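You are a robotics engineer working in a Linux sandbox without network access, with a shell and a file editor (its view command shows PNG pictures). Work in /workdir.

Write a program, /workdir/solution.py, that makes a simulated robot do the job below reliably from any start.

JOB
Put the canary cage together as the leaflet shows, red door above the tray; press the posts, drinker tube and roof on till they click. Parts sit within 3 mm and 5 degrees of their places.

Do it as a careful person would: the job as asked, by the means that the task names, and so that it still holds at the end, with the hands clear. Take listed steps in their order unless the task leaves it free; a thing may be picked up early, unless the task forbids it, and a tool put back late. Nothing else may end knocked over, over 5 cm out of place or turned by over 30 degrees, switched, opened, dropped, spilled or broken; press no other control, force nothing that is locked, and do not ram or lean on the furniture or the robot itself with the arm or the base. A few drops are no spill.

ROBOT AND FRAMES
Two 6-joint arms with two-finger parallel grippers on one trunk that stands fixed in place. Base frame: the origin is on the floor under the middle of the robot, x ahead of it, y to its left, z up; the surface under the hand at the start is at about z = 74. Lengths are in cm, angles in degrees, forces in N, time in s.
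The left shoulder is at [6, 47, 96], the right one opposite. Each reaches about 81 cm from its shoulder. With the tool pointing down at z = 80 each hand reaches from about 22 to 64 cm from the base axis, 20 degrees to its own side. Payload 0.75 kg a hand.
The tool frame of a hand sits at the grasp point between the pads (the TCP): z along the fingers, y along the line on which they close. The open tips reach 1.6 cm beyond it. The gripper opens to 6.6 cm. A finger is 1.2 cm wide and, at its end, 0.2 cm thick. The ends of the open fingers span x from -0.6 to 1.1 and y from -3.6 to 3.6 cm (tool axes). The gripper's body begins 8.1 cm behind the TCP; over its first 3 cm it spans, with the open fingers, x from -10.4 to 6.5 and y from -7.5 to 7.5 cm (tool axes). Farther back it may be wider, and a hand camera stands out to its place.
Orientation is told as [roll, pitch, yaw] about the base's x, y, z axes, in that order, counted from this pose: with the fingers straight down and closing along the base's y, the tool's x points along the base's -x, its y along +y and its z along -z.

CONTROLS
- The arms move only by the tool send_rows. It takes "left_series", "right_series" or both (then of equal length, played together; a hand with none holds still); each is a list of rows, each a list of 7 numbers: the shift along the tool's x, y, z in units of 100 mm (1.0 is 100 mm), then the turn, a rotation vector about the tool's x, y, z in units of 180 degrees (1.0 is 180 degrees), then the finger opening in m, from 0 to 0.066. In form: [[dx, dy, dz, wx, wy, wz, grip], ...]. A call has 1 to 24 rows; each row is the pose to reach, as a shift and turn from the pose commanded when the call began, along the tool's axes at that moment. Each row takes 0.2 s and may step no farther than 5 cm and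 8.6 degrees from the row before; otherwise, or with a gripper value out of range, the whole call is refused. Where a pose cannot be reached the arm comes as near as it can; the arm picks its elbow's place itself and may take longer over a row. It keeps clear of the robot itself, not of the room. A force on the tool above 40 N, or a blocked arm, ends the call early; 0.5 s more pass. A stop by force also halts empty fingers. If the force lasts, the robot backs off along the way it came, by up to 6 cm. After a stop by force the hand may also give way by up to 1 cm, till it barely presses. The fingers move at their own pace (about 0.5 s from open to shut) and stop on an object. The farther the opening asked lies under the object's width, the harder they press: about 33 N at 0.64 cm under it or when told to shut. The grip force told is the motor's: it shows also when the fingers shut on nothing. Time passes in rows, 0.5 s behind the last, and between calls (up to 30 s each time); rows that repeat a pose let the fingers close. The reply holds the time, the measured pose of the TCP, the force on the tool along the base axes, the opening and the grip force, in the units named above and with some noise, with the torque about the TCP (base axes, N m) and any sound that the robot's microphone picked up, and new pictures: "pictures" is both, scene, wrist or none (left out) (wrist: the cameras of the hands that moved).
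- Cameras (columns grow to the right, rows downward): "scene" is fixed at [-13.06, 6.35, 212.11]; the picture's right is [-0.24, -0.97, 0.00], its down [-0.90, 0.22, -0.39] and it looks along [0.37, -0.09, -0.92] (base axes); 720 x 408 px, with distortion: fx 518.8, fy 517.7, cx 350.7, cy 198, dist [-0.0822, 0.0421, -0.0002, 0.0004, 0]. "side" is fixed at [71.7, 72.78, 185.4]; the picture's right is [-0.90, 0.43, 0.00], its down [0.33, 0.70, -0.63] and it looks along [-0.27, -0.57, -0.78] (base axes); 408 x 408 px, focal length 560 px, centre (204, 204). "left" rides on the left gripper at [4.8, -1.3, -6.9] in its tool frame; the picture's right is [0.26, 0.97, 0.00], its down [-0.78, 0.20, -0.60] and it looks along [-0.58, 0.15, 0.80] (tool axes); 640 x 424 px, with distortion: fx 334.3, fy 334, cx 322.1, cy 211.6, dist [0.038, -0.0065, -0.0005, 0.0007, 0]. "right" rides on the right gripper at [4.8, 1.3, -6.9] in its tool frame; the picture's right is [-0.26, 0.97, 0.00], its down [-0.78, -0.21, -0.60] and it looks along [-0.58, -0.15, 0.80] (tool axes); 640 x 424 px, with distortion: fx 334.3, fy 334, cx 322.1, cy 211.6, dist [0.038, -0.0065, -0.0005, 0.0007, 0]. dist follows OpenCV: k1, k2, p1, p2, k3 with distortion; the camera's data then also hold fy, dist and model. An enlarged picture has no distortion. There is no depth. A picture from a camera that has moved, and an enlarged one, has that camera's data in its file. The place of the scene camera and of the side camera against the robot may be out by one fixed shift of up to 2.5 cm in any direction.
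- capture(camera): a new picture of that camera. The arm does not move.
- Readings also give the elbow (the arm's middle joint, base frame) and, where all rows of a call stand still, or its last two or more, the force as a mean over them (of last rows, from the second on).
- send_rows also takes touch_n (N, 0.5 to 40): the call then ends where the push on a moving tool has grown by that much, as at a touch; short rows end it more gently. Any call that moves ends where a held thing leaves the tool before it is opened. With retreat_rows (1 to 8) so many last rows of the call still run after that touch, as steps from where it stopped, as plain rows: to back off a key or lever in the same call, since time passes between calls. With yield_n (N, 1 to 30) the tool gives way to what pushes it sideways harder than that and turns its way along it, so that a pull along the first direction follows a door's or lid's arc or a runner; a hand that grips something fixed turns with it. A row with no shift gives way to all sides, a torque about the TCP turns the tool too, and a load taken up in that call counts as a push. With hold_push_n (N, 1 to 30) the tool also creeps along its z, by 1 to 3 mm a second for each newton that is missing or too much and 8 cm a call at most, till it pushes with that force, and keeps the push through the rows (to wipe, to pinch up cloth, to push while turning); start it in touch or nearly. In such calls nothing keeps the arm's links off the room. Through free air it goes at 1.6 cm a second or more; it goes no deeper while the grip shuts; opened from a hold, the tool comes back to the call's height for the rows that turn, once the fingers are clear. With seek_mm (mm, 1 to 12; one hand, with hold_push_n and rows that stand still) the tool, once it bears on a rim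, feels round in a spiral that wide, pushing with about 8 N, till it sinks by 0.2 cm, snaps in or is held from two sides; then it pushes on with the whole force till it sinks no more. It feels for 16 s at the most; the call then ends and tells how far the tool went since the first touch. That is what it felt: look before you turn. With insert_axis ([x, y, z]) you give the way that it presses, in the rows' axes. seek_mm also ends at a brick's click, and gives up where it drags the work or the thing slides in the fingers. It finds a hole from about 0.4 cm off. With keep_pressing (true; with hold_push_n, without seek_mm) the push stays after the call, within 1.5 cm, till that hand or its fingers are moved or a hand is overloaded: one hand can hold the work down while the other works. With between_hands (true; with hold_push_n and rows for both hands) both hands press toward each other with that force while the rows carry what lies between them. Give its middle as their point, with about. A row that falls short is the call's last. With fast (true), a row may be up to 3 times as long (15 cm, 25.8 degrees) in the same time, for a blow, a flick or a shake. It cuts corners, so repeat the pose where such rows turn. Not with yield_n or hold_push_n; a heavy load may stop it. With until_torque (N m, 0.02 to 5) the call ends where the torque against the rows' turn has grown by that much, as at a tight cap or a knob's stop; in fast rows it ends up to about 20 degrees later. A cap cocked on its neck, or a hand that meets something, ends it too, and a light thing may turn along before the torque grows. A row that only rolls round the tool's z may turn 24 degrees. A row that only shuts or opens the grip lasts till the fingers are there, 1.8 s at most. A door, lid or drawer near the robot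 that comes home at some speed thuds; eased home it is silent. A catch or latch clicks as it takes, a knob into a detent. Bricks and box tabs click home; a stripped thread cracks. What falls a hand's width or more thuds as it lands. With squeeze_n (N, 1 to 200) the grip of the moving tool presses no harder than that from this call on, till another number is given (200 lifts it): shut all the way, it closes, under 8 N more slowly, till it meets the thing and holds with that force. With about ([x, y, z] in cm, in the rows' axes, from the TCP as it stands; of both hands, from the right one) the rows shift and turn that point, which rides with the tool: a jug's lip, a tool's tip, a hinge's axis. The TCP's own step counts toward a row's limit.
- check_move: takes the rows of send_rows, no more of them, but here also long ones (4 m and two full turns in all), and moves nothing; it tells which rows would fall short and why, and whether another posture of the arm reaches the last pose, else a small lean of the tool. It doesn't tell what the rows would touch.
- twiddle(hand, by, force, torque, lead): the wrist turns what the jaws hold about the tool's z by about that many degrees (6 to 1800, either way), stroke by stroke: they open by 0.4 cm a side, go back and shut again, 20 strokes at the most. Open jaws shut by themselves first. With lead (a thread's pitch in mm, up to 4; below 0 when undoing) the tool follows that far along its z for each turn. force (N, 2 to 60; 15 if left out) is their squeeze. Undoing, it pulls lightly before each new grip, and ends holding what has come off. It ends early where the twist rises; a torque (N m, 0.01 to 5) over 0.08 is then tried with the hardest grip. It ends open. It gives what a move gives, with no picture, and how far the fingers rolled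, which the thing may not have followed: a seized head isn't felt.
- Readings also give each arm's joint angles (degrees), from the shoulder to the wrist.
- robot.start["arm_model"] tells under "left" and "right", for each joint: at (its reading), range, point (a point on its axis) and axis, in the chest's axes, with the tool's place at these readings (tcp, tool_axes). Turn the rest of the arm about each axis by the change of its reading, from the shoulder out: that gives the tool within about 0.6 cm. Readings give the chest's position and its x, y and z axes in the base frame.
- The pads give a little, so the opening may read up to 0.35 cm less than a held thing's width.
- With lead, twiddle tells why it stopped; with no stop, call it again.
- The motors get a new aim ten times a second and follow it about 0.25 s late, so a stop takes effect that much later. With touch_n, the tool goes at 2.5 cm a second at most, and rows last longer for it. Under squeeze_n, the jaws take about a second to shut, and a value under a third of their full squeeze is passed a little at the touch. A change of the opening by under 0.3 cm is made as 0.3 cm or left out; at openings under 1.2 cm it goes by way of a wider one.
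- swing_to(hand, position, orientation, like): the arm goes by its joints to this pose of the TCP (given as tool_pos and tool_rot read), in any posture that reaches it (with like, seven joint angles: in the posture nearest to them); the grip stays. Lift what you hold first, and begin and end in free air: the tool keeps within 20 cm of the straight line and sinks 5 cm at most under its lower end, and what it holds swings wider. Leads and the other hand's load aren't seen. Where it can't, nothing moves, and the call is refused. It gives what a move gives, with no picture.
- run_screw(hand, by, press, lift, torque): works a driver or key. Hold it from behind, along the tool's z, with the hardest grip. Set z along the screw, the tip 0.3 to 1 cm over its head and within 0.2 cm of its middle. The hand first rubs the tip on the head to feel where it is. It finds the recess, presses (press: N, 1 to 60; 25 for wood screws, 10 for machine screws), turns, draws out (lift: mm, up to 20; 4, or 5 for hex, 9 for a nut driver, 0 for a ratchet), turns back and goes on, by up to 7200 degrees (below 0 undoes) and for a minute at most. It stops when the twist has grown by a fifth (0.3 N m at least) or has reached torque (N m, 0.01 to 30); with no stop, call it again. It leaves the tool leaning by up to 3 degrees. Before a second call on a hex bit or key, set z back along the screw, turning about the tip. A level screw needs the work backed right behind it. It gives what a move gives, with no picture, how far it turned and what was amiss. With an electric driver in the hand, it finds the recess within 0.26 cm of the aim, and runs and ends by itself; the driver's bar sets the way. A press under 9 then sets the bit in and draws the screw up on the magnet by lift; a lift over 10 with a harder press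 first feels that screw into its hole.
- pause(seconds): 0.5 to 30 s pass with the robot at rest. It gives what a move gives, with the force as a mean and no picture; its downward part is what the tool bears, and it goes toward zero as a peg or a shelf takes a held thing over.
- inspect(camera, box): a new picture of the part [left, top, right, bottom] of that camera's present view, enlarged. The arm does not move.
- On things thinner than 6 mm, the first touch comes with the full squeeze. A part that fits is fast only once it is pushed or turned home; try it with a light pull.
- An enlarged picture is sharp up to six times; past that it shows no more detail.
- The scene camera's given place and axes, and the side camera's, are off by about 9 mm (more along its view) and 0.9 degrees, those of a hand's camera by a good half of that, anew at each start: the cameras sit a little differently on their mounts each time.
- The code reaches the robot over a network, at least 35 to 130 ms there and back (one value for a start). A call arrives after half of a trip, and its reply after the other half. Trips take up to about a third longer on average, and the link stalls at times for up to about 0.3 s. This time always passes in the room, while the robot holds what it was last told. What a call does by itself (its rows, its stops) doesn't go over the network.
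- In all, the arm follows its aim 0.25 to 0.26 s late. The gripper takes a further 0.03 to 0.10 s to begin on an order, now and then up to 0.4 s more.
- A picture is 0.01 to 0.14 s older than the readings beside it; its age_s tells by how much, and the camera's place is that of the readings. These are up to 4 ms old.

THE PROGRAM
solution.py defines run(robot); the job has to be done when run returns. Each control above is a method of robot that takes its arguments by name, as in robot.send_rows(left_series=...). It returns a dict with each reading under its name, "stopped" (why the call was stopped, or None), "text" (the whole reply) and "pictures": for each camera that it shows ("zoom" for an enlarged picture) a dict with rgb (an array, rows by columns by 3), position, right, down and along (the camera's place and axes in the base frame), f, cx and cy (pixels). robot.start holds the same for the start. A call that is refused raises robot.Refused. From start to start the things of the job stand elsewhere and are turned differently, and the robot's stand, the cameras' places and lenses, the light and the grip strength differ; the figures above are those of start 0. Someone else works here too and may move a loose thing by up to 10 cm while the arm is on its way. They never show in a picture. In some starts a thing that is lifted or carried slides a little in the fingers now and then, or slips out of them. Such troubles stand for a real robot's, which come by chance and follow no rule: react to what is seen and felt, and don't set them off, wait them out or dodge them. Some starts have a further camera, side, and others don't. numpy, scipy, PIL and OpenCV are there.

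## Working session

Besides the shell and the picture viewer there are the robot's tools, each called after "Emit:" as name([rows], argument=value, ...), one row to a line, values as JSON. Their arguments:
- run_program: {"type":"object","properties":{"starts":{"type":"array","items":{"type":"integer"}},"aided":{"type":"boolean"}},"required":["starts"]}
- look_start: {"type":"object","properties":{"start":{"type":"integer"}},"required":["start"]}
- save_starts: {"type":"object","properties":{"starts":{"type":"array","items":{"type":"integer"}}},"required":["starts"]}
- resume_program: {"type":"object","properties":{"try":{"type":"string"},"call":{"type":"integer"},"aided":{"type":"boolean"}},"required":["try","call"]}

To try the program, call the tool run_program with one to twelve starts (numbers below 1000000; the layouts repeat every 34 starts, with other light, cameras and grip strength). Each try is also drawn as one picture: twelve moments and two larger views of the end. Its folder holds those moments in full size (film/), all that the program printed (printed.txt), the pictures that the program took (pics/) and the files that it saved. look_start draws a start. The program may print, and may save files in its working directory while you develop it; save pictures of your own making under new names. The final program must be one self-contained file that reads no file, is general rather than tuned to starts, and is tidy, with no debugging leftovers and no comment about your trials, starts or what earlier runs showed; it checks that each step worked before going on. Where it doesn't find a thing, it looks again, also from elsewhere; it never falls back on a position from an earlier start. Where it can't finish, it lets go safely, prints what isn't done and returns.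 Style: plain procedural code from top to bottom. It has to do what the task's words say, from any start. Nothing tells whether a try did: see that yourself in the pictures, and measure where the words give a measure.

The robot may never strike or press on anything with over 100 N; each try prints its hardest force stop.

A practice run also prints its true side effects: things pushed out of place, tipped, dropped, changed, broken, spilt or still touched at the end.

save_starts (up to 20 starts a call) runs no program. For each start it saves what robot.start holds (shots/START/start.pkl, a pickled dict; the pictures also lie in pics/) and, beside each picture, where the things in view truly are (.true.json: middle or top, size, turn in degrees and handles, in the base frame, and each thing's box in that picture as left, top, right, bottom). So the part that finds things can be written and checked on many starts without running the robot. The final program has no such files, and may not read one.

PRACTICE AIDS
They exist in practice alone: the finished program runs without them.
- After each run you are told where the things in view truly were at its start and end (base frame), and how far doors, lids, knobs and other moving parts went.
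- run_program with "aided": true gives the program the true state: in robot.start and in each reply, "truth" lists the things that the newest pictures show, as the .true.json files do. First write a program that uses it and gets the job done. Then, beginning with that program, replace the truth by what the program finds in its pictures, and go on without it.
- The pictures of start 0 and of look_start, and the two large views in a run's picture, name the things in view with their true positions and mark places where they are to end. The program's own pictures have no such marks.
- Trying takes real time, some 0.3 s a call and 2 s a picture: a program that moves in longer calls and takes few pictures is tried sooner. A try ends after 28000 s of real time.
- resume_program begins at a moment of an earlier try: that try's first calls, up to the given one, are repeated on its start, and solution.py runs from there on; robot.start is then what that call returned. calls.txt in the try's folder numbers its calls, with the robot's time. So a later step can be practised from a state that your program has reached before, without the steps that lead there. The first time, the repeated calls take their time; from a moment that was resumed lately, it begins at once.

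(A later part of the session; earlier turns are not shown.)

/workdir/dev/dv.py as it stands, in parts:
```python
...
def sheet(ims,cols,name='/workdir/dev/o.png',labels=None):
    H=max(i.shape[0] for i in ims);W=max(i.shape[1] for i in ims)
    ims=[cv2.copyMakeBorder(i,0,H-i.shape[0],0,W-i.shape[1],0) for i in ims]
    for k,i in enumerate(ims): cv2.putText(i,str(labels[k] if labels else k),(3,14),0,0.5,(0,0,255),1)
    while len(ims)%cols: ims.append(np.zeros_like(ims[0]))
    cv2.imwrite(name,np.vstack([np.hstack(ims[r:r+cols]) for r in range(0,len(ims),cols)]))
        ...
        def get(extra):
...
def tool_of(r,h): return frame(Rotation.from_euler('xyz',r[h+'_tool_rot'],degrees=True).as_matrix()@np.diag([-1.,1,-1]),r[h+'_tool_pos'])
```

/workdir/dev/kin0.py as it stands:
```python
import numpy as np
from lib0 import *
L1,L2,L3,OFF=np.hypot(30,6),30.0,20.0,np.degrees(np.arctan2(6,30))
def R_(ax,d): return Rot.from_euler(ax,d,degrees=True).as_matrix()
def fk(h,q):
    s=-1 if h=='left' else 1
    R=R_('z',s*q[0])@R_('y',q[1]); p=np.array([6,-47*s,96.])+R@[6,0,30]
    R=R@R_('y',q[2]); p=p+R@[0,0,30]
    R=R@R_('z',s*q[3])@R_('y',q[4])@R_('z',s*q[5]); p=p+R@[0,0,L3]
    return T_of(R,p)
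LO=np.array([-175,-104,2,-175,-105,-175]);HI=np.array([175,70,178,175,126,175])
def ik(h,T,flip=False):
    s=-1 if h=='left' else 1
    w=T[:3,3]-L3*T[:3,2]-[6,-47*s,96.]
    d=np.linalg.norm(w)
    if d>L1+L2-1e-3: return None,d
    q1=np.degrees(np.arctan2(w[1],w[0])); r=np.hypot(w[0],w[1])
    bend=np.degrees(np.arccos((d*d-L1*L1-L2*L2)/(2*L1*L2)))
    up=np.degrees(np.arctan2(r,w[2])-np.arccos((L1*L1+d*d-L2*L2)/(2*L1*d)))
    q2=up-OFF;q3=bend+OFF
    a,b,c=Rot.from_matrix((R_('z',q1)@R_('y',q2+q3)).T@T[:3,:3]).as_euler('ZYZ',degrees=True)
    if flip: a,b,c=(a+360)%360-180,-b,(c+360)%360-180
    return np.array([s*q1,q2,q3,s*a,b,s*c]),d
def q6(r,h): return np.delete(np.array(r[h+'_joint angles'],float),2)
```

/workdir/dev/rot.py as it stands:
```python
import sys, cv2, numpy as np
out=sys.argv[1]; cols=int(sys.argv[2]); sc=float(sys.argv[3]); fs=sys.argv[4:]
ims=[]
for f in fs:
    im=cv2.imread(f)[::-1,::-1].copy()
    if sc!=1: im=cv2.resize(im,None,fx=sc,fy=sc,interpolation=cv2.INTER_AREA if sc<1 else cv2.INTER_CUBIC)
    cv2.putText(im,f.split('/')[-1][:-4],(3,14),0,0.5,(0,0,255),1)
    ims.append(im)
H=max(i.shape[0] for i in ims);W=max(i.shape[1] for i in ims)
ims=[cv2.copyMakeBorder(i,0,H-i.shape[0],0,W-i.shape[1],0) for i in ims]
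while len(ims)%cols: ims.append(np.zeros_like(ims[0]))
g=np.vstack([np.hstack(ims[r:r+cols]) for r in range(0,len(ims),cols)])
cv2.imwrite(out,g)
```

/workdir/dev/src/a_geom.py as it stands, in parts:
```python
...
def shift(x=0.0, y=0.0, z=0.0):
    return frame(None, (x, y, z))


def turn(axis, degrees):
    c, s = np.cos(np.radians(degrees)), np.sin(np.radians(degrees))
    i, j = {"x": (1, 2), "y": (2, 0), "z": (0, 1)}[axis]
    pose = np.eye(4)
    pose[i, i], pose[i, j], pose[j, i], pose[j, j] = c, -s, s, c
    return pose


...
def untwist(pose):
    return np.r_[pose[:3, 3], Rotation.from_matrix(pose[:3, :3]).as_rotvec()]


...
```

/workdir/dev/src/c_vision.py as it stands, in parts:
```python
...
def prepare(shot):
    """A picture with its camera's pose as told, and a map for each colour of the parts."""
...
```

View /workdir/dev/o.png

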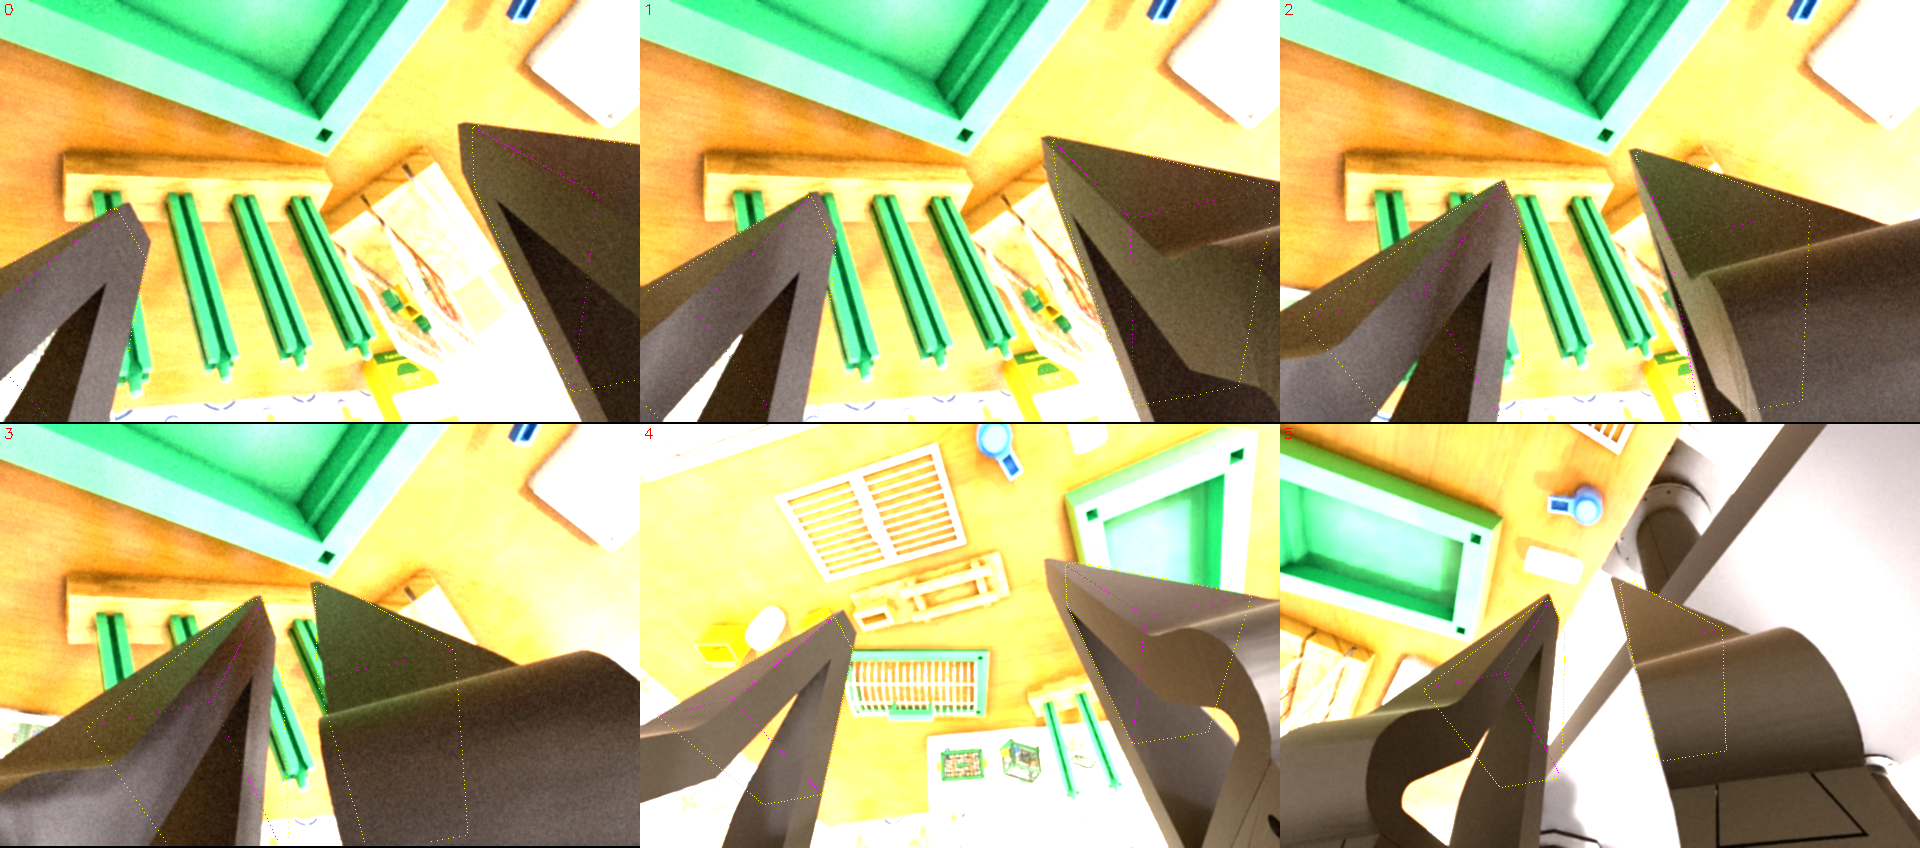

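View /workdir/start0/pics/000_scene.png

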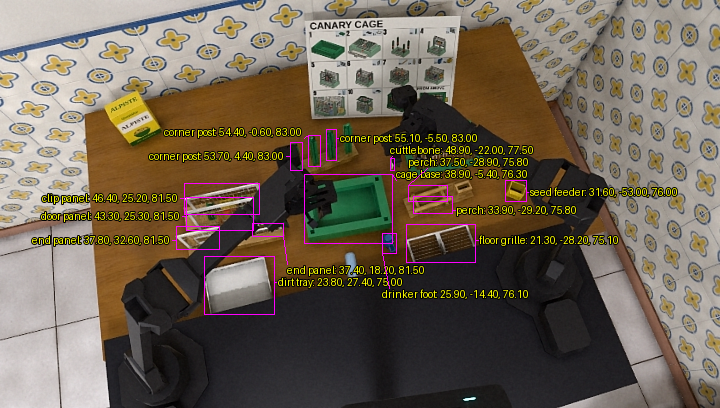

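```bash
cd /workdir; ls runs/005_start1 runs/005_start1/pics runs/004_start0/pics | head -100; cat shots/1/pics/000_scene.true.json | head -c 3000
```

```text
runs/004_start0/pics:
000_left.json
000_left.png
000_right.json
000_right.png
000_scene.json
000_scene.png
000_side.json
000_side.png
001_zoom.json
001_zoom.png
002_zoom.json
002_zoom.png
003_zoom.json
003_zoom.png
004_zoom.json
004_zoom.png
005_zoom.json
005_zoom.png
006_zoom.json
006_zoom.png
007_zoom.json
007_zoom.png
008_zoom.json
008_zoom.png

runs/005_start1:
calls.txt
film
film.png
log.pkl
pics
printed.txt
solution.py

runs/005_start1/pics:
000_left.json
000_left.png
000_right.json
000_right.png
000_scene.json
000_scene.png
000_side.json
000_side.png
004_right.json
004_right.png
005_zoom.json
005_zoom.png
007_right.json
007_right.png
008_zoom.json
008_zoom.png
010_right.json
010_right.png
012_zoom.json
012_zoom.png
014_right.json
014_right.png
015_zoom.json
015_zoom.png
017_right.json
017_right.png
018_zoom.json
018_zoom.png
021_right.json
021_right.png
022_zoom.json
022_zoom.png
024_right.json
024_right.png
025_zoom.json
025_zoom.png
028_right.json
028_right.png
029_zoom.json
029_zoom.png
031_left.json
031_left.png
032_zoom.json
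032_zoom.png
034_left.json
034_left.png
035_zoom.json
035_zoom.png
{"time_s": 0.0, "things": [{"name": "cage base", "centre": [45.5, -13.0, 76.3], "size": [22.8, 14.8, 4.6], "yaw": -94.0, "tilt": 0, "foot_top_z": [74.0, 78.6], "box": [305, 165, 402, 240]}, {"name": "dirt tray", "centre": [34.9, 25.3, 75.0], "size": [18.0, 14.8, 2.0], "yaw": -102.0, "tilt": 0, "foot_top_z": [74.0, 76.0], "box": [192, 177, 255, 215]}, {"name": "floor grille", "centre": [29.3, -32.1, 75.1], "size": [17.8, 10.2, 2.2], "yaw": -87.0, "tilt": 0, "foot_top_z": [74.0, 76.2], "box": [351, 277, 425, 313]}, {"name": "door panel", "centre": [58.8, 19.4, 81.5], "size": [19.0, 1.6, 13.9], "yaw": -107.0, "tilt": 2, "foot_top_z": [74.6, 88.5], "box": [249, 83, 301, 147]}, {"name": "clip panel", "centre": [61.7, 18.5, 81.5], "size": [19.0, 1.9, 13.9], "yaw": 73.0, "tilt": 3, "foot_top_z": [74.5, 88.5], "box": [259, 74, 312, 136]}, {"name": "end panel", "centre": [55.4, 28.0, 81.5], "size": [11.0, 0.4, 13.9], "yaw": -107.0, "tilt": 2, "foot_top_z": [74.6, 88.5], "box": [226, 89, 264, 133]}, {"name": "end panel", "centre": [51.2, 14.2, 81.5], "size": [11.0, 0.4, 13.9], "yaw": -107.0, "tilt": 2, "foot_top_z": [74.6, 88.5], "box": [259, 121, 296, 165]}, {"name": "perch", "centre": [37.9, -34.0, 75.8], "size": [1.2, 11.3, 1.2], "yaw": 0.0, "tilt": 0, "foot_top_z": [75.2, 76.4], "box": [400, 261, 428, 279]}, {"name": "perch", "centre": [41.5, -34.0, 75.8], "size": [1.2, 11.3, 1.2], "yaw": 0.0, "tilt": 0, "foot_top_z": [75.2, 76.4], "box": [401, 247, 434, 267]}, {"name": "cuttlebone", "centre": [26.8, -54.9, 77.5], "size": [3.2, 1.0, 7.0], "yaw": -144.0, "tilt": 0, "foot_top_z": [74.0, 81.0], "box": [458, 335, 469, 349]}, {"name": "seed feeder", "centre": [25.0, -48.7, 76.0], "size": [4.4, 4.0, 4.0], "yaw": -63.0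, "tilt": 0, "foot_top_z": [74.0, 78.0], "box": [427, 329, 448, 346]}, {"name": "seed feeder", "centre": [41.8, -57.6, 76.0], "size": [4.4, 4.0, 4.0], "yaw": 11.0, "tilt": 0, "foot_top_z": [74.0, 78.0], "box": [485, 285, 505, 305]}, {"name": "drinker foot", "centre": [32.1, -10.7, 76.1], "size": [3.0, 5.3, 4.2], "yaw": -178.0, "tilt": 0, "foot_top_z": [74.0, 78.2], "box": [314, 238, 333, 252]}, {"name": "corner post", "centre": [60.0, -1.4, 83.0], "size": [1.8, 1.8, 16.9], "yaw": -98.0, "tilt": 0, "foot_top_z": [74.6, 91.5], "box": [335, 124, 346, 153]}, {"name": "corner post", "centre": [59.3, -6.4, 83.0], "size": [1.8, 1.8, 16.9], "yaw": -98.0, "tilt": 0, "foot_top_z": [74.6, 91.5], "box": [351, 134, 360, 162]}, {"name": "corner post", "centre": [58.6, -11.3, 83.0], "size": [1.8, 1.8, 16.9], "yaw": -98.0, "tilt": 0, "foot_top_z": [74.6, 91.5], "box": [365, 144, 376, 171]}]}
```

```bash
cd /workdir; python3 dev/rot.py dev/o.png 3 1 runs/005_start1/pics/{012,015,018,022,025,029,032,035,008}_zoom.png
```

```text
(no output)
```

View /workdir/dev/o.png

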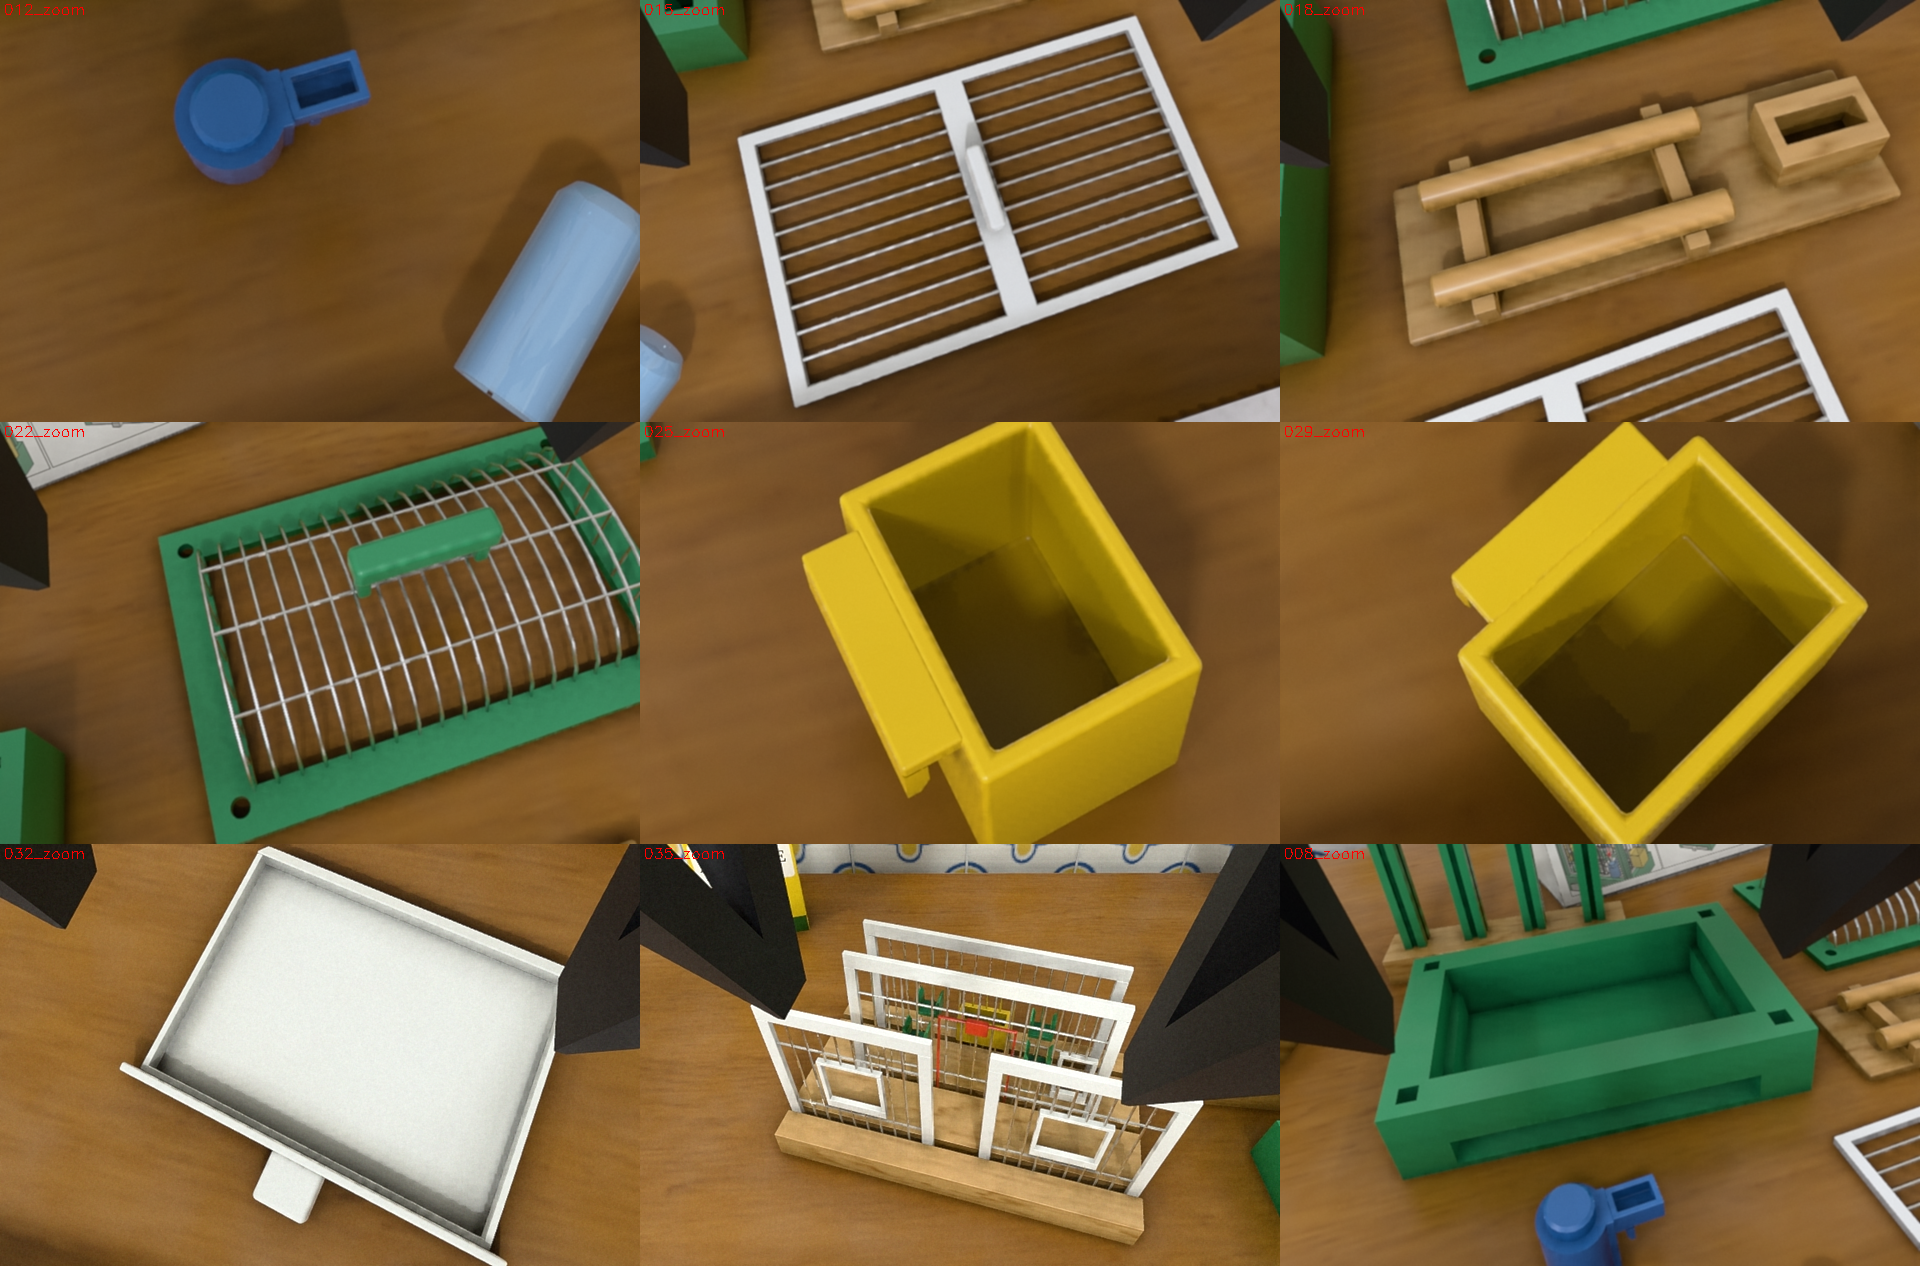

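```bash
cd /workdir; cat > dev/t.py <<'E'
import sys; sys.path.insert(0,'dev')
from dv import *
ims=[]
for run,h,tag in(('007_start24','right','finger'),('008_start4','right','f')):
    L=pickle.load(open(f'runs/{run}/log.pkl','rb'))['log']
    F=[e for e in L if e['tag']==tag]
    for e in F:
        p=prepare(e['pic']);P=inv(p['pose'])@tool_of(e['read'],h)
        print(run,e['read'][h+'_gripper_width'],e['read'][h+'_grasp_force'],p['f'],p['c'],p['size'],inv(P)[:3,3])
L=pickle.load(open(f'runs/007_start24/log.pkl','rb'))['log']
F=[e for e in L if e['tag']=='finger']
sheet([np.clip(e['pic']['rgb'][:,:,::-1]*2.5,0,255).astype('u1') for e in F[0::2]]+[np.clip(F[-1]['pic']['rgb'][:,:,::-1]*2.5,0,255).astype('u1')],3)
E
python3 dev/t.py
```

```text
007_start24 6.61 0.0 [334.3 334. ] [321.6 211.1] [640 424] [ 4.826  1.287 -6.966]
007_start24 6.61 0.0 [507.7 507.7] [322.8 257.6] [640 422] [ 4.826  1.287 -6.966]
007_start24 4.51 0.1 [334.3 334. ] [321.6 211.1] [640 424] [ 4.819  1.303 -6.966]
007_start24 4.51 0.1 [507.7 507.7] [322.8 257.6] [640 422] [ 4.81   1.313 -6.97 ]
007_start24 2.48 0.0 [334.3 334. ] [321.6 211.1] [640 424] [ 4.804  1.305 -6.969]
007_start24 2.48 0.0 [507.7 507.7] [322.8 257.6] [640 422] [ 4.804  1.305 -6.969]
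007_start24 1.01 0.1 [334.3 334. ] [321.6 211.1] [640 424] [ 4.811  1.287 -7.01 ]
007_start24 1.01 0.1 [507.7 507.7] [322.8 257.6] [640 422] [ 4.811  1.287 -7.01 ]
007_start24 0.0 26.3 [334.3 334. ] [321.6 211.1] [640 424] [ 4.833  1.31  -6.964]
007_start24 0.0 26.3 [507.7 507.7] [322.8 257.6] [640 422] [ 4.822  1.306 -6.973]
008_start4 6.59 0.0 [334.3 334. ] [321.6 211.1] [640 424] [ 4.759  1.338 -6.962]
008_start4 6.59 0.1 [334.3 334. ] [321.6 211.1] [640 424] [ 4.716  1.258 -6.915]
008_start4 6.59 0.2 [334.3 334. ] [321.6 211.1] [640 424] [ 4.714  1.236 -6.925]
008_start4 0.0 25.4 [334.3 334. ] [321.6 211.1] [640 424] [ 4.705  1.23  -6.923]
008_start4 1.99 0.1 [334.3 334. ] [321.6 211.1] [640 424] [ 4.682  1.237 -6.939]
008_start4 1.99 0.1 [334.3 334. ] [321.6 211.1] [640 424] [ 4.726  1.209 -6.917]
008_start4 1.99 0.0 [334.3 334. ] [321.6 211.1] [640 424] [ 4.839  1.274 -6.948]
008_start4 6.59 0.1 [334.3 334. ] [321.6 211.1] [640 424] [ 4.806  1.288 -6.938]
008_start4 1.99 0.0 [334.3 334. ] [321.6 211.1] [640 424] [ 4.717  1.331 -6.954]
```

View /workdir/dev/o.png

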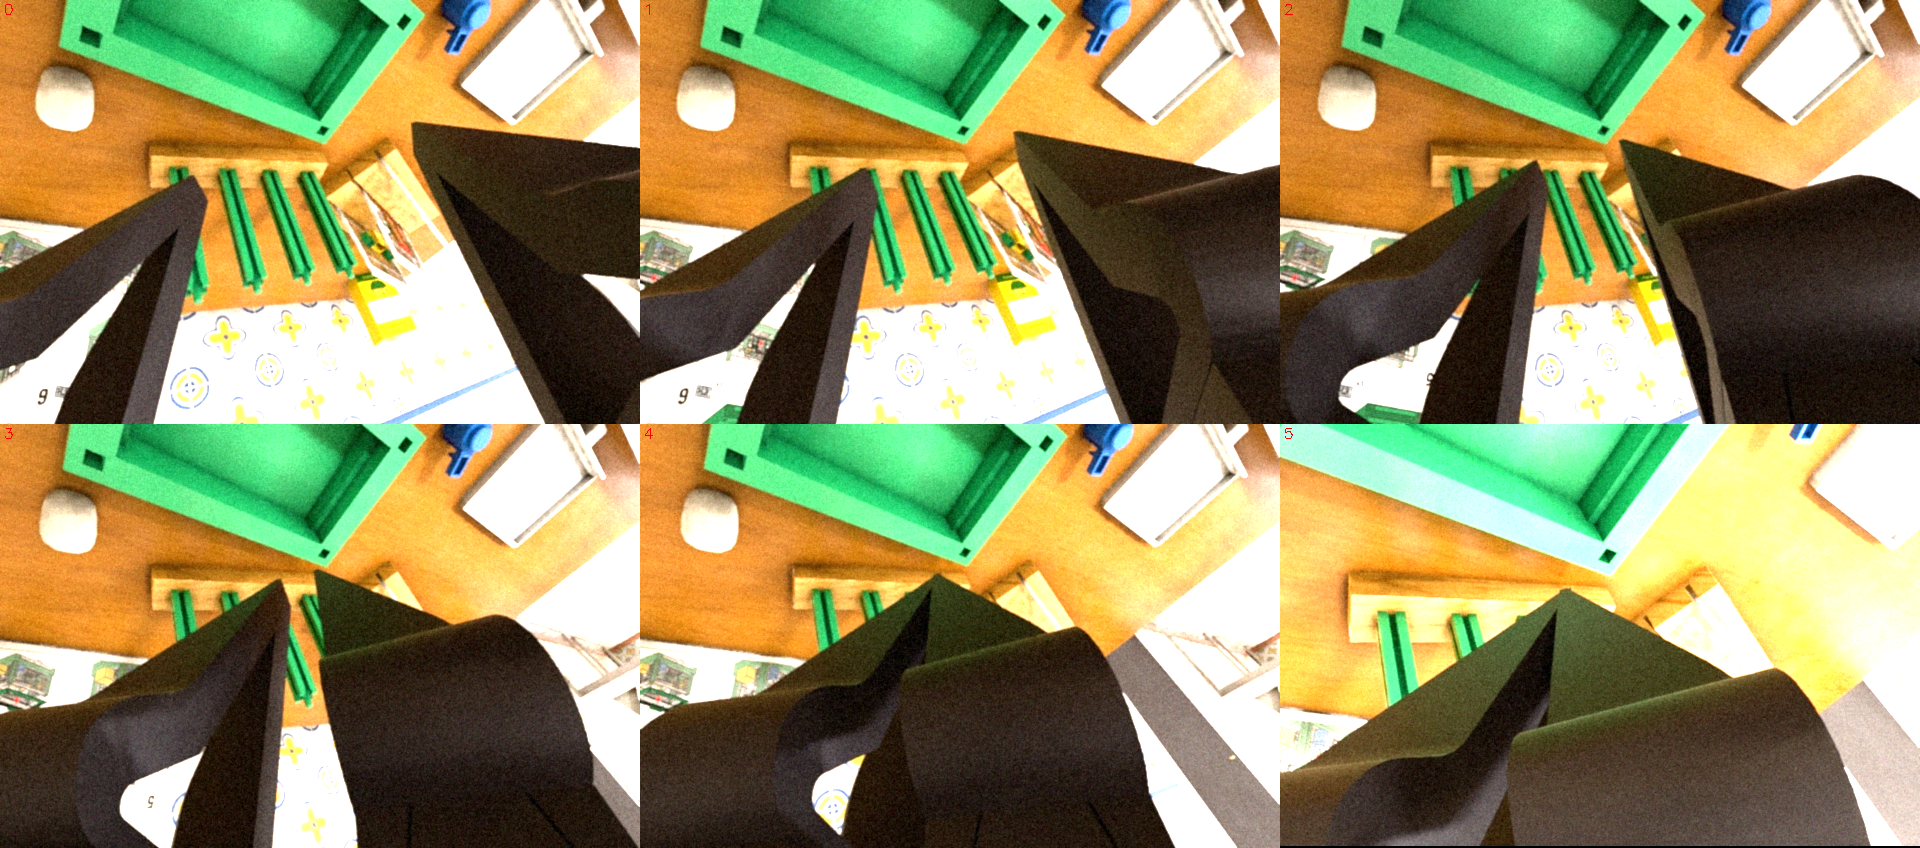

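```bash
cd /workdir; head -c 6000 runs/007_start24/out.txt; echo; sed -n 1,60p runs/007_start24/solution.py
```

```text
left to [ 32.  48. 108.] [0. 0. 0.] err [-0.07 -0.4  -0.69] [-0.9  0.4  0.1] F [0.6, 0.2, -1.0] w 6.61 
right to [ 38. -12. 100.] [ 20. -20.  40.] err [0.   0.07 0.06] [-0.2  0.4 -0.1] F [3.2, 2.5, 1.3] w 6.61 
t: 5.6
left_tool_pos: [31.92, 47.65, 107.33]
left_tool_rot: [-1.0, 0.5, 0.1]
left_ft_force: [0.7, -0.9, -1.7]
left_wrist_torque: [0.1, -0.07, 0.06]
left_gripper_width: 6.61
left_grasp_force: 0.1
left_joint angles: [-2.2, -18.5, 0.0, 106.6, 0.9, 92.4, -2.1]
left_elbow: [2.1, 46.92, 126.31]
right_tool_pos: [38.0, -11.93, 100.06]
right_tool_rot: [19.8, -19.6, 39.9]
right_ft_force: [3.2, 2.5, 1.3]
right_wrist_torque: [-0.09, 0.05, 0.01]
right_gripper_width: 6.61
right_grasp_force: 0.0
right_joint angles: [39.3, 10.8, 0.0, 91.8, 23.3, 60.1, -12.8]
right_elbow: [14.89, -39.69, 124.31]
right joints allow a turn about the tool's z of: [190.0, -160.0]
chest position: [0.01, -0.02, 95.99]
chest axes: [[1.0, 0.0, 0.0], [0.0, 1.0, 0.0], [0.0, 0.0, 1.0]] ['stopped', 'text', 't', 'left_tool_pos', 'left_tool_rot', 'left_ft_force', 'left_wrist_torque', 'left_gripper_width', 'left_grasp_force', 'left_joint angles', 'left_elbow', 'right_tool_pos', 'right_tool_rot', 'right_ft_force', 'right_wrist_torque', 'right_gripper_width', 'right_grasp_force', 'right_joint angles', 'right_elbow', "right joints allow a turn about the tool's z of", 'chest position', 'chest axes', 'truth', 'pictures']
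pause 2.21 t 6.7 cmd [0. 0. 0.] meas [0.01 0.15 0.06] [0.  0.1 0.1] lag [ 0.14  0.32 -0.52 -0.02  0.25  0.1 ] F [3.9, 3.6, 2.0] [-0.11, 0.09, 0.01]
pause 1.09 t 7.8 cmd [0. 0. 0.] meas [0.   0.14 0.05] [0.  0.1 0.1] lag [ 0.14  0.32 -0.52 -0.02  0.25  0.1 ] F [3.7, 3.4, 1.8] [-0.11, 0.08, -0.02]
pause 1.19 t 8.9 cmd [0. 0. 0.] meas [0.   0.13 0.04] [0.  0.1 0.1] lag [ 0.14  0.32 -0.52 -0.02  0.25  0.1 ] F [3.2, 3.5, 1.6] [-0.07, 0.06, -0.05]
pause 1.15 t 10.0 cmd [0. 0. 0.] meas [0.   0.12 0.03] [0.  0.1 0.1] lag [ 0.14  0.32 -0.52 -0.02  0.25  0.1 ] F [2.3, 2.3, 0.7] [-0.09, 0.07, -0.04]
cam [ 33.45 -17.22 104.97] [ 0.54  0.63 -0.56] [ 4.83  1.31 -6.97]
cam [ 33.45 -17.22 104.97] [ 0.54  0.63 -0.56] [ 4.83  1.31 -6.97]
cam [ 33.45 -17.22 104.97] [ 0.54  0.63 -0.56] [ 4.83  1.31 -6.97]
step 0.90 t 11.1 cmd [0.  0.  0.1] meas [0.   0.1  0.02] [0.  0.1 0.1] lag [ 0.14  0.36 -0.28  0.03  0.09  0.01] F [2.7, 3.2, 1.7] [-0.08, 0.07, 0.0]
step 1.58 t 11.9 cmd [0.  0.  0.2] meas [0.   0.1  0.02] [0.  0.1 0.1] lag [ 0.04  0.4  -0.14  0.07 -0.08 -0.07] F [0.6, 1.8, 0.3] [0.0, -0.01, -0.06]
step 0.91 t 12.7 cmd [0.  0.  0.3] meas [-0.04  0.1   0.01] [0.  0.2 0.1] lag [ 0.04  0.45 -0.01  0.11 -0.14 -0.25] F [2.1, 1.8, 0.2] [0.04, -0.07, -0.05]
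step 0.95 t 13.5 cmd [0.  0.  0.4] meas [-0.08  0.05 -0.01] [0.1 0.4 0.2] lag [ 0.04  0.49  0.13  0.15 -0.11 -0.23] F [0.6, 0.7, -1.9] [0.07, -0.06, -0.02]
step 0.92 t 14.3 cmd [0.  0.  0.5] meas [-0.08  0.05  0.  ] [0.1 0.4 0.2] lag [ 0.04  0.53  0.27  0.19 -0.27 -0.32] F [0.1, 1.5, -0.8] [0.01, -0.01, -0.04]
step 1.09 t 15.1 cmd [0.  0.  0.4] meas [-0.07  0.04  0.01] [0.1 0.3 0.2] lag [ 0.04  0.49  0.13  0.15 -0.11 -0.33] F [2.4, 2.3, -0.6] [0.01, -0.04, 0.0]
step 0.97 t 15.9 cmd [0.  0.  0.3] meas [-0.03  0.06  0.02] [0.  0.2 0.1] lag [ 0.04  0.35 -0.01  0.11 -0.14 -0.25] F [3.5, 3.5, 0.6] [-0.07, 0.09, 0.05]
step 1.30 t 16.8 cmd [0.  0.  0.2] meas [-0.03  0.05 -0.06] [0.1 0.2 0. ] lag [ 0.04  0.3   0.06  0.07 -0.18 -0.17] F [4.1, 4.2, 1.1] [0.01, -0.04, -0.04]
step 1.79 t 17.6 cmd [0.  0.  0.1] meas [-0.07  0.05 -0.06] [0.1 0.2 0.1] lag [ 0.04  0.26 -0.08  0.13  0.09 -0.09] F [3.0, 3.5, 0.4] [0.01, -0.08, -0.06]
step 1.26 t 18.4 cmd [0. 0. 0.] meas [-0.08  0.06 -0.06] [0.2 0.2 0.1] lag [ 0.04  0.22 -0.22  0.18  0.25 -0.1 ] F [2.8, 1.8, 0.0] [-0.04, 0.04, -0.06]
step 0.87 t 19.2 cmd [ 0.   0.  -0.1] meas [-0.06  0.08 -0.05] [0.2 0.1 0.1] lag [ 0.04  0.18 -0.36  0.14  0.32 -0.12] F [2.4, 2.2, 1.8] [-0.09, 0.06, -0.03]
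step 1.12 t 20.0 cmd [ 0.   0.  -0.2] meas [ 0.02  0.12 -0.02] [ 0.2 -0.2  0. ] lag [ 0.04  0.13 -0.39  0.1   0.18 -0.03] F [2.7, 2.4, 2.0] [-0.09, 0.09, -0.03]
step 0.99 t 20.8 cmd [ 0.   0.  -0.3] meas [ 0.05  0.15 -0.02] [ 0.2 -0.3  0. ] lag [ 0.04  0.09 -0.53  0.16  0.15 -0.05] F [1.4, 2.0, 2.2] [-0.09, 0.06, 0.02]
step 1.05 t 21.6 cmd [ 0.   0.  -0.4] meas [0.08 0.14 0.01] [ 0.2 -0.4 -0. ] lag [ 0.04  0.05 -0.66  0.11  0.21 -0.07] F [2.9, 1.8, 2.6] [-0.1, 0.09, -0.03]
step 0.97 t 22.4 cmd [ 0.   0.  -0.5] meas [0.11 0.16 0.01] [ 0.2 -0.6  0. ] lag [ 0.04  0.   -0.7   0.17  0.27 -0.08] F [1.3, 0.4, 2.3] [-0.1, 0.09, -0.02]
step 1.55 t 23.2 cmd [ 0.   0.  -0.4] meas [ 0.08  0.15 -0.08] [ 0.2 -0.5  0.1] lag [ 0.04  0.05 -0.56  0.21  0.11 -0.17] F [2.1, 1.4, 2.4] [-0.03, -0.03, -0.05]
step 0.97 t 24.0 cmd [ 0.   0.  -0.2] meas [ 0.03  0.11 -0.11] [ 0.2 -0.3  0.1] lag [ 0.04  0.13 -0.19  0.3  -0.12 -0.33] F [3.5, 3.2, 1.7] [0.05, -0.03, -0.02]
step 1.01 t 24.8 cmd [0. 0. 0.] meas [-0.03  0.08 -0.14] [ 0.2 -0.1  0.2] lag [ 0.04  0.22  0.08  0.38 -0.25 -0.5 ] F [2.1, 2.2, -0.2] [0.07, -0.07, -0.01]

step 1.15 t 25.6 cmd [0.1 0.  0. ] meas [-0.1   0.06 -0.17] [0.2 0.1 0.3] lag [ 0.13  0.08  0.28  0.37 -0.03 -0.44] F [-1.4, -0.6, -1.1] [0.08, -0.04, -0.01]
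step 1.02 t 26.4 cmd [0.2 0.  0. ] meas [-0.11  0.05 -0.16] [0.2 0.1 0.3] lag [ 0.22 -0.07  0.48  0.36 -0.12 -0.37] F [-3.7, -2.9, -1.4] [0.06, 0.0, -0.03]
step 0.99 t 27.2 cmd [0.3 0.  0. ] meas [-0.11  0.03 -0.15] [0.3 0.2 0.3] lag [ 0.21 -0.21  0.58  0.34 -0.11 -0.31] F [-5.6, -3.5, -1.9] [0.05, -0.07, -0.07]
step 0.93 t 28.0 cmd [0.4 0.  0. ] meas [ 0.   -0.07 -0.05] [0.3 0.3 0.2] lag [ 0.1  -0.35  0.58  0.33  0.11 -0.24] F [-4.7, -3.0, -1.2] [0.06, -0.03, -0.1]
step 1.70 t 28.8 cmd [0.5 0.  0. ] meas [ 0.06 -0.07  0.02] [0.3 0.2 0.2] lag [ 0.19 -0.4   0.58  0.32  0.12 -0.18] F [-5.6, -3.9, -1.9] [0.01, -0.03, -0.1]
step 0.83 t 29.6 cmd [0.4 0.  0. ] meas [ 0.08 -0.1   0.04] [0.3 0.2 0.1] lag [-0.   -0.25  0.38  0.33  0.21 -0.24] F [-4.6, -4.0, -1.8] [0.05, -0.05, -0.02]
step 0.97 t 30.4 cmd [0.3 0.  0. ] meas [ 0.11 -0.
import sys; sys.path.insert(0,'/workdir/dev')
from kin0 import *
def run(robot):
    sys.stdout=open('out.txt','w',buffering=1)
    np.set_printoptions(precision=2,suppress=True,linewidth=170)
    x=X(robot);h='right'
    x.move('left',pose([32,48,108],[0,0,0]))
    T0=pose([38,-12,100],[20,-20,40])
    r=x.move(h,T0,hold=0)
    print(r['text'],list(r))
    def show(tag,T):
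        qc=ik(h,T)[0]
        print(tag,'t',x.last['t'],'cmd',T[:3,3]-T0[:3,3],'meas',x.meas(h)[:3,3]-T0[:3,3],rpy_of(x.meas(h))-rpy_of(T0),'lag',q6(x.last,h)-qc,'F',x.last[h+'_ft_force'],x.last[h+'_wrist_torque'])
    for k in range(4):
        t0=time.time();x.note(robot.pause(seconds=0.5));show('pause %.2f'%(time.time()-t0),T0)
    for k in range(3):
        p=x.shot(h);print('cam',p['position'],p['along'],(inv(x.meas(h))@cam_T(p))[:3,3])
    def step(T,n=1):
        D=inv(x.cmd[h])@T;w=Rot.from_matrix(D[:3,:3]).as_rotvec(degrees=True)
        t0=time.time()
        x.note(robot.send_rows(right_series=[[*(D[:3,3]/10).tolist(),*(w/180).tolist(),0.066]]*n));x.cmd[h]=T;show('step %.2f'%(time.time()-t0),T)
    for ax in(2,0,1):
        for v in [1,2,3,4,5,4,3,2,1,0,-1,-2,-3,-4,-5,-4,-2,0]:
            T=T0.copy();T[ax,3]+=v*0.1;step(T)
        print()
    for k in range(4): step(T0,3)
    for d in([3,0,0],[0,3,0],[0,0,3],[0,0,-3]):
        T=T0.copy();T[:3,3]+=d;step(T,1);step(T0,1);step(T0,1);step(T0,6);print()
    for g in(0.066,0.045,0.025,0.01,0.0):
        x.move(h,T0,grip=g,hold=3);x.shot(h,tag='finger');x.shot(h,[110,40,530,320],tag='finger')
    x.save()
```

```bash
cd /workdir; cat > dev/t.py <<'E'
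import sys; sys.path.insert(0,'dev')
from dv import *
for s in range(0,34,3):
    st=pickle.load(open(f'shots/{s}/start.pkl','rb'))
    p=st['pictures']['scene'];q=st['pictures'].get('side')
    print(s,np.round(p['position']),np.round(p['along'],2),round(p['f']),'|',np.round(q['position']),round(q['f']),st['left_tool_pos'],st['right_tool_pos'],st['chest position'])
print({k:v for k,v in st['pictures']['left'].items() if k!='rgb'})
print(st.keys())
E
python3 dev/t.py
```

```text
0 [-13.   6. 212.] [ 0.37 -0.09 -0.92] 519 | [ 72.  73. 185.] 560 [28.2, 6.42, 105.25] [36.33, -20.72, 104.87] [0.0, -0.0, 95.99]
3 [-14.   2. 211.] [ 0.37 -0.08 -0.93] 519 | [ 26. -76. 159.] 341 [27.93, 7.46, 104.94] [30.11, -18.7, 108.23] [-0.02, -0.0, 96.01]
6 [  2. -11. 196.] [ 0.31 -0.   -0.95] 496 | [-24.  55. 168.] 324 [34.59, 69.04, 96.24] [37.54, -18.18, 99.16] [-0.0, 0.0, 96.0]
9 [ 25. -13. 184.] [ 0.24  0.12 -0.96] 434 | [ 25.  72. 148.] 456 [32.48, 13.97, 104.51] [37.82, -17.51, 96.35] [0.01, 0.01, 96.03]
12 [ 12.  16. 219.] [ 0.22 -0.18 -0.96] 462 | [ 76.  63. 141.] 386 [34.26, 8.48, 100.66] [41.56, -30.51, 103.33] [-0.01, 0.0, 96.01]
15 [ -4.   4. 214.] [ 0.32 -0.12 -0.94] 504 | [  24. -110.  185.] 473 [34.89, 4.71, 96.25] [38.21, -28.65, 100.02] [0.0, -0.0, 95.99]
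18 [  3. -28. 220.] [ 0.29  0.05 -0.95] 519 | [ 20. -88. 161.] 366 [28.31, 5.91, 105.83] [33.63, -30.32, 105.01] [0.01, -0.0, 95.99]
21 [ 25. -26. 183.] [ 0.24  0.23 -0.94] 366 | [  2. 131. 187.] 560 [27.02, 10.45, 107.74] [33.63, -10.77, 104.42] [0.0, -0.01, 95.99]
24 [ 18.   5. 185.] [ 0.21 -0.08 -0.98] 380 | [ 16.  72. 193.] 523 [32.96, 12.62, 101.28] [32.67, -13.36, 101.06] [0.01, -0.02, 95.99]
27 [ 16.  -6. 184.] [ 0.17 -0.04 -0.98] 390 | [-13.  81. 224.] 560 [34.81, 5.58, 96.26] [38.63, -31.24, 102.91] [-0.0, -0.01, 96.0]
30 [ 21. -34. 180.] [ 0.2   0.28 -0.94] 339 | [ 56. -76. 149.] 372 [26.45, 11.81, 108.19] [31.76, -15.61, 104.71] [-0.01, 0.0, 95.99]
33 [ 28.  -9. 187.] [ 0.2   0.04 -0.98] 519 | [ 30.  50. 169.] 379 [38.84, 15.16, 96.26] [26.91, -10.66, 105.92] [0.0, -0.01, 96.0]
{'position': array([ 34.09,  13.73, 103.26]), 'right': array([-0.254,  0.967,  0.021]), 'down': array([0.785, 0.194, 0.588]), 'along': array([ 0.564,  0.166, -0.809]), 'f': 334.3, 'cx': 322.1, 'cy': 211.6, 'fy': 334.0, 'dist': array([ 0.038, -0.006, -0.001,  0.001,  0.   ]), 'model': 'radial', 'age_s': 0.031}
dict_keys(['stopped', 'text', 't', 'left_tool_pos', 'left_tool_rot', 'left_ft_force', 'left_wrist_torque', 'left_gripper_width', 'left_grasp_force', 'left_joint angles', 'left_elbow', 'right_tool_pos', 'right_tool_rot', 'right_ft_force', 'right_wrist_torque', 'right_gripper_width', 'right_grasp_force', 'right_joint angles', 'right_elbow', 'chest position', 'chest axes', 'pictures', 'arm_model'])
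```

```bash
cd /workdir; cat > dev/t.py <<'E'
import sys; sys.path.insert(0,'dev')
from dv import *
E
cat > solution.py <<'E'
import sys; sys.path.insert(0,'/workdir/dev')
from dv import *
SH={"left": (6, 47, 96), "right": (6, -47, 96)}
def fk(h,q):
    return shift(*SH[h])@turn("z",q[0])@turn("y",q[1])@shift(6,0,30)@turn("y",q[2])@shift(z=30)@turn("z",q[3])@turn("y",q[4])@turn("z",q[5])@shift(z=20)
def ik(h,T):
    L1,L2,OFF=np.hypot(30,6),30.0,np.degrees(np.arctan2(6,30))
    w=T[:3,3]-20*T[:3,2]-SH[h];d=norm(w)
    q1=np.degrees(np.arctan2(w[1],w[0])); r=np.hypot(w[0],w[1])
    bend=np.degrees(np.arccos((d*d-L1*L1-L2*L2)/(2*L1*L2)))
    up=np.degrees(np.arctan2(r,w[2])-np.arccos((L1*L1+d*d-L2*L2)/(2*L1*d)))
    q2=up-OFF;q3=bend+OFF
    a,b,c=Rotation.from_matrix((turn('z',q1)@turn('y',q2+q3))[:3,:3].T@T[:3,:3]).as_euler('ZYZ',degrees=True)
    return np.array([q1,q2,q3,a,b,c])
def run(robot):
    sys.stdout=open('out.txt','w',buffering=1)
    np.set_printoptions(precision=2,suppress=True,linewidth=170)
    h='right';log=[];st={}
    def swing(h,q):
        T=fk(h,q)
        r=robot.swing_to(hand=h,position=T[:3,3].tolist(),orientation=Rotation.from_matrix(T[:3,:3]@np.diag([-1.,1,-1])).as_euler('xyz',degrees=True).tolist())
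        st['aim']=T;st['q']=ik(h,tool_of(r,h));print('swing',r['t'],q,st['q']-q,r['stopped']);return r
    def play(qs,**kw):
        b=inv(st['aim'])
        rows=[[*(untwist(b@fk(h,q))/[10,10,10,np.pi,np.pi,np.pi]).tolist(),0.066] for q in qs]
        r=robot.send_rows(right_series=rows,**kw);st['aim']=fk(h,qs[-1]);q0=st['q'];st['q']=ik(h,tool_of(r,h))
        log.append((r['t'],qs[-1].copy(),st['q'].copy(),len(qs),r[h+'_ft_force'],r[h+'_wrist_torque']))
        return r
    swing('left',np.array([0,-30,110,0,100,0.]))
    rng=np.random.default_rng(0)
    for Q in([50,0,85,20,70,10.],[45,30,50,-20,70,40.]):
        Q=np.array(Q);r=swing(h,Q)
        for v in list(np.arange(0,1.81,.15))+list(np.arange(1.8,-1.81,-.15))+list(np.arange(-1.8,.01,.15)):
            play([Q+v*np.array([1,-1,1,1,1,1])])
        for k in range(24):
            play([Q+rng.normal(0,1.0,6)]*(1 if k<12 else 4))
            if k%4==3:
                for j in range(2): play([log[-1][1]])
    rows=[[0,0,0.1,0,0,0,0.066],[0,0,9,0,0,0,0.066]]
    print(robot.check_move(right_series=rows))
    print(robot.check_move(right_series=rows[:1]))
    pickle.dump(log,open('log.pkl','wb'))
E
```

```text
(no output)
```

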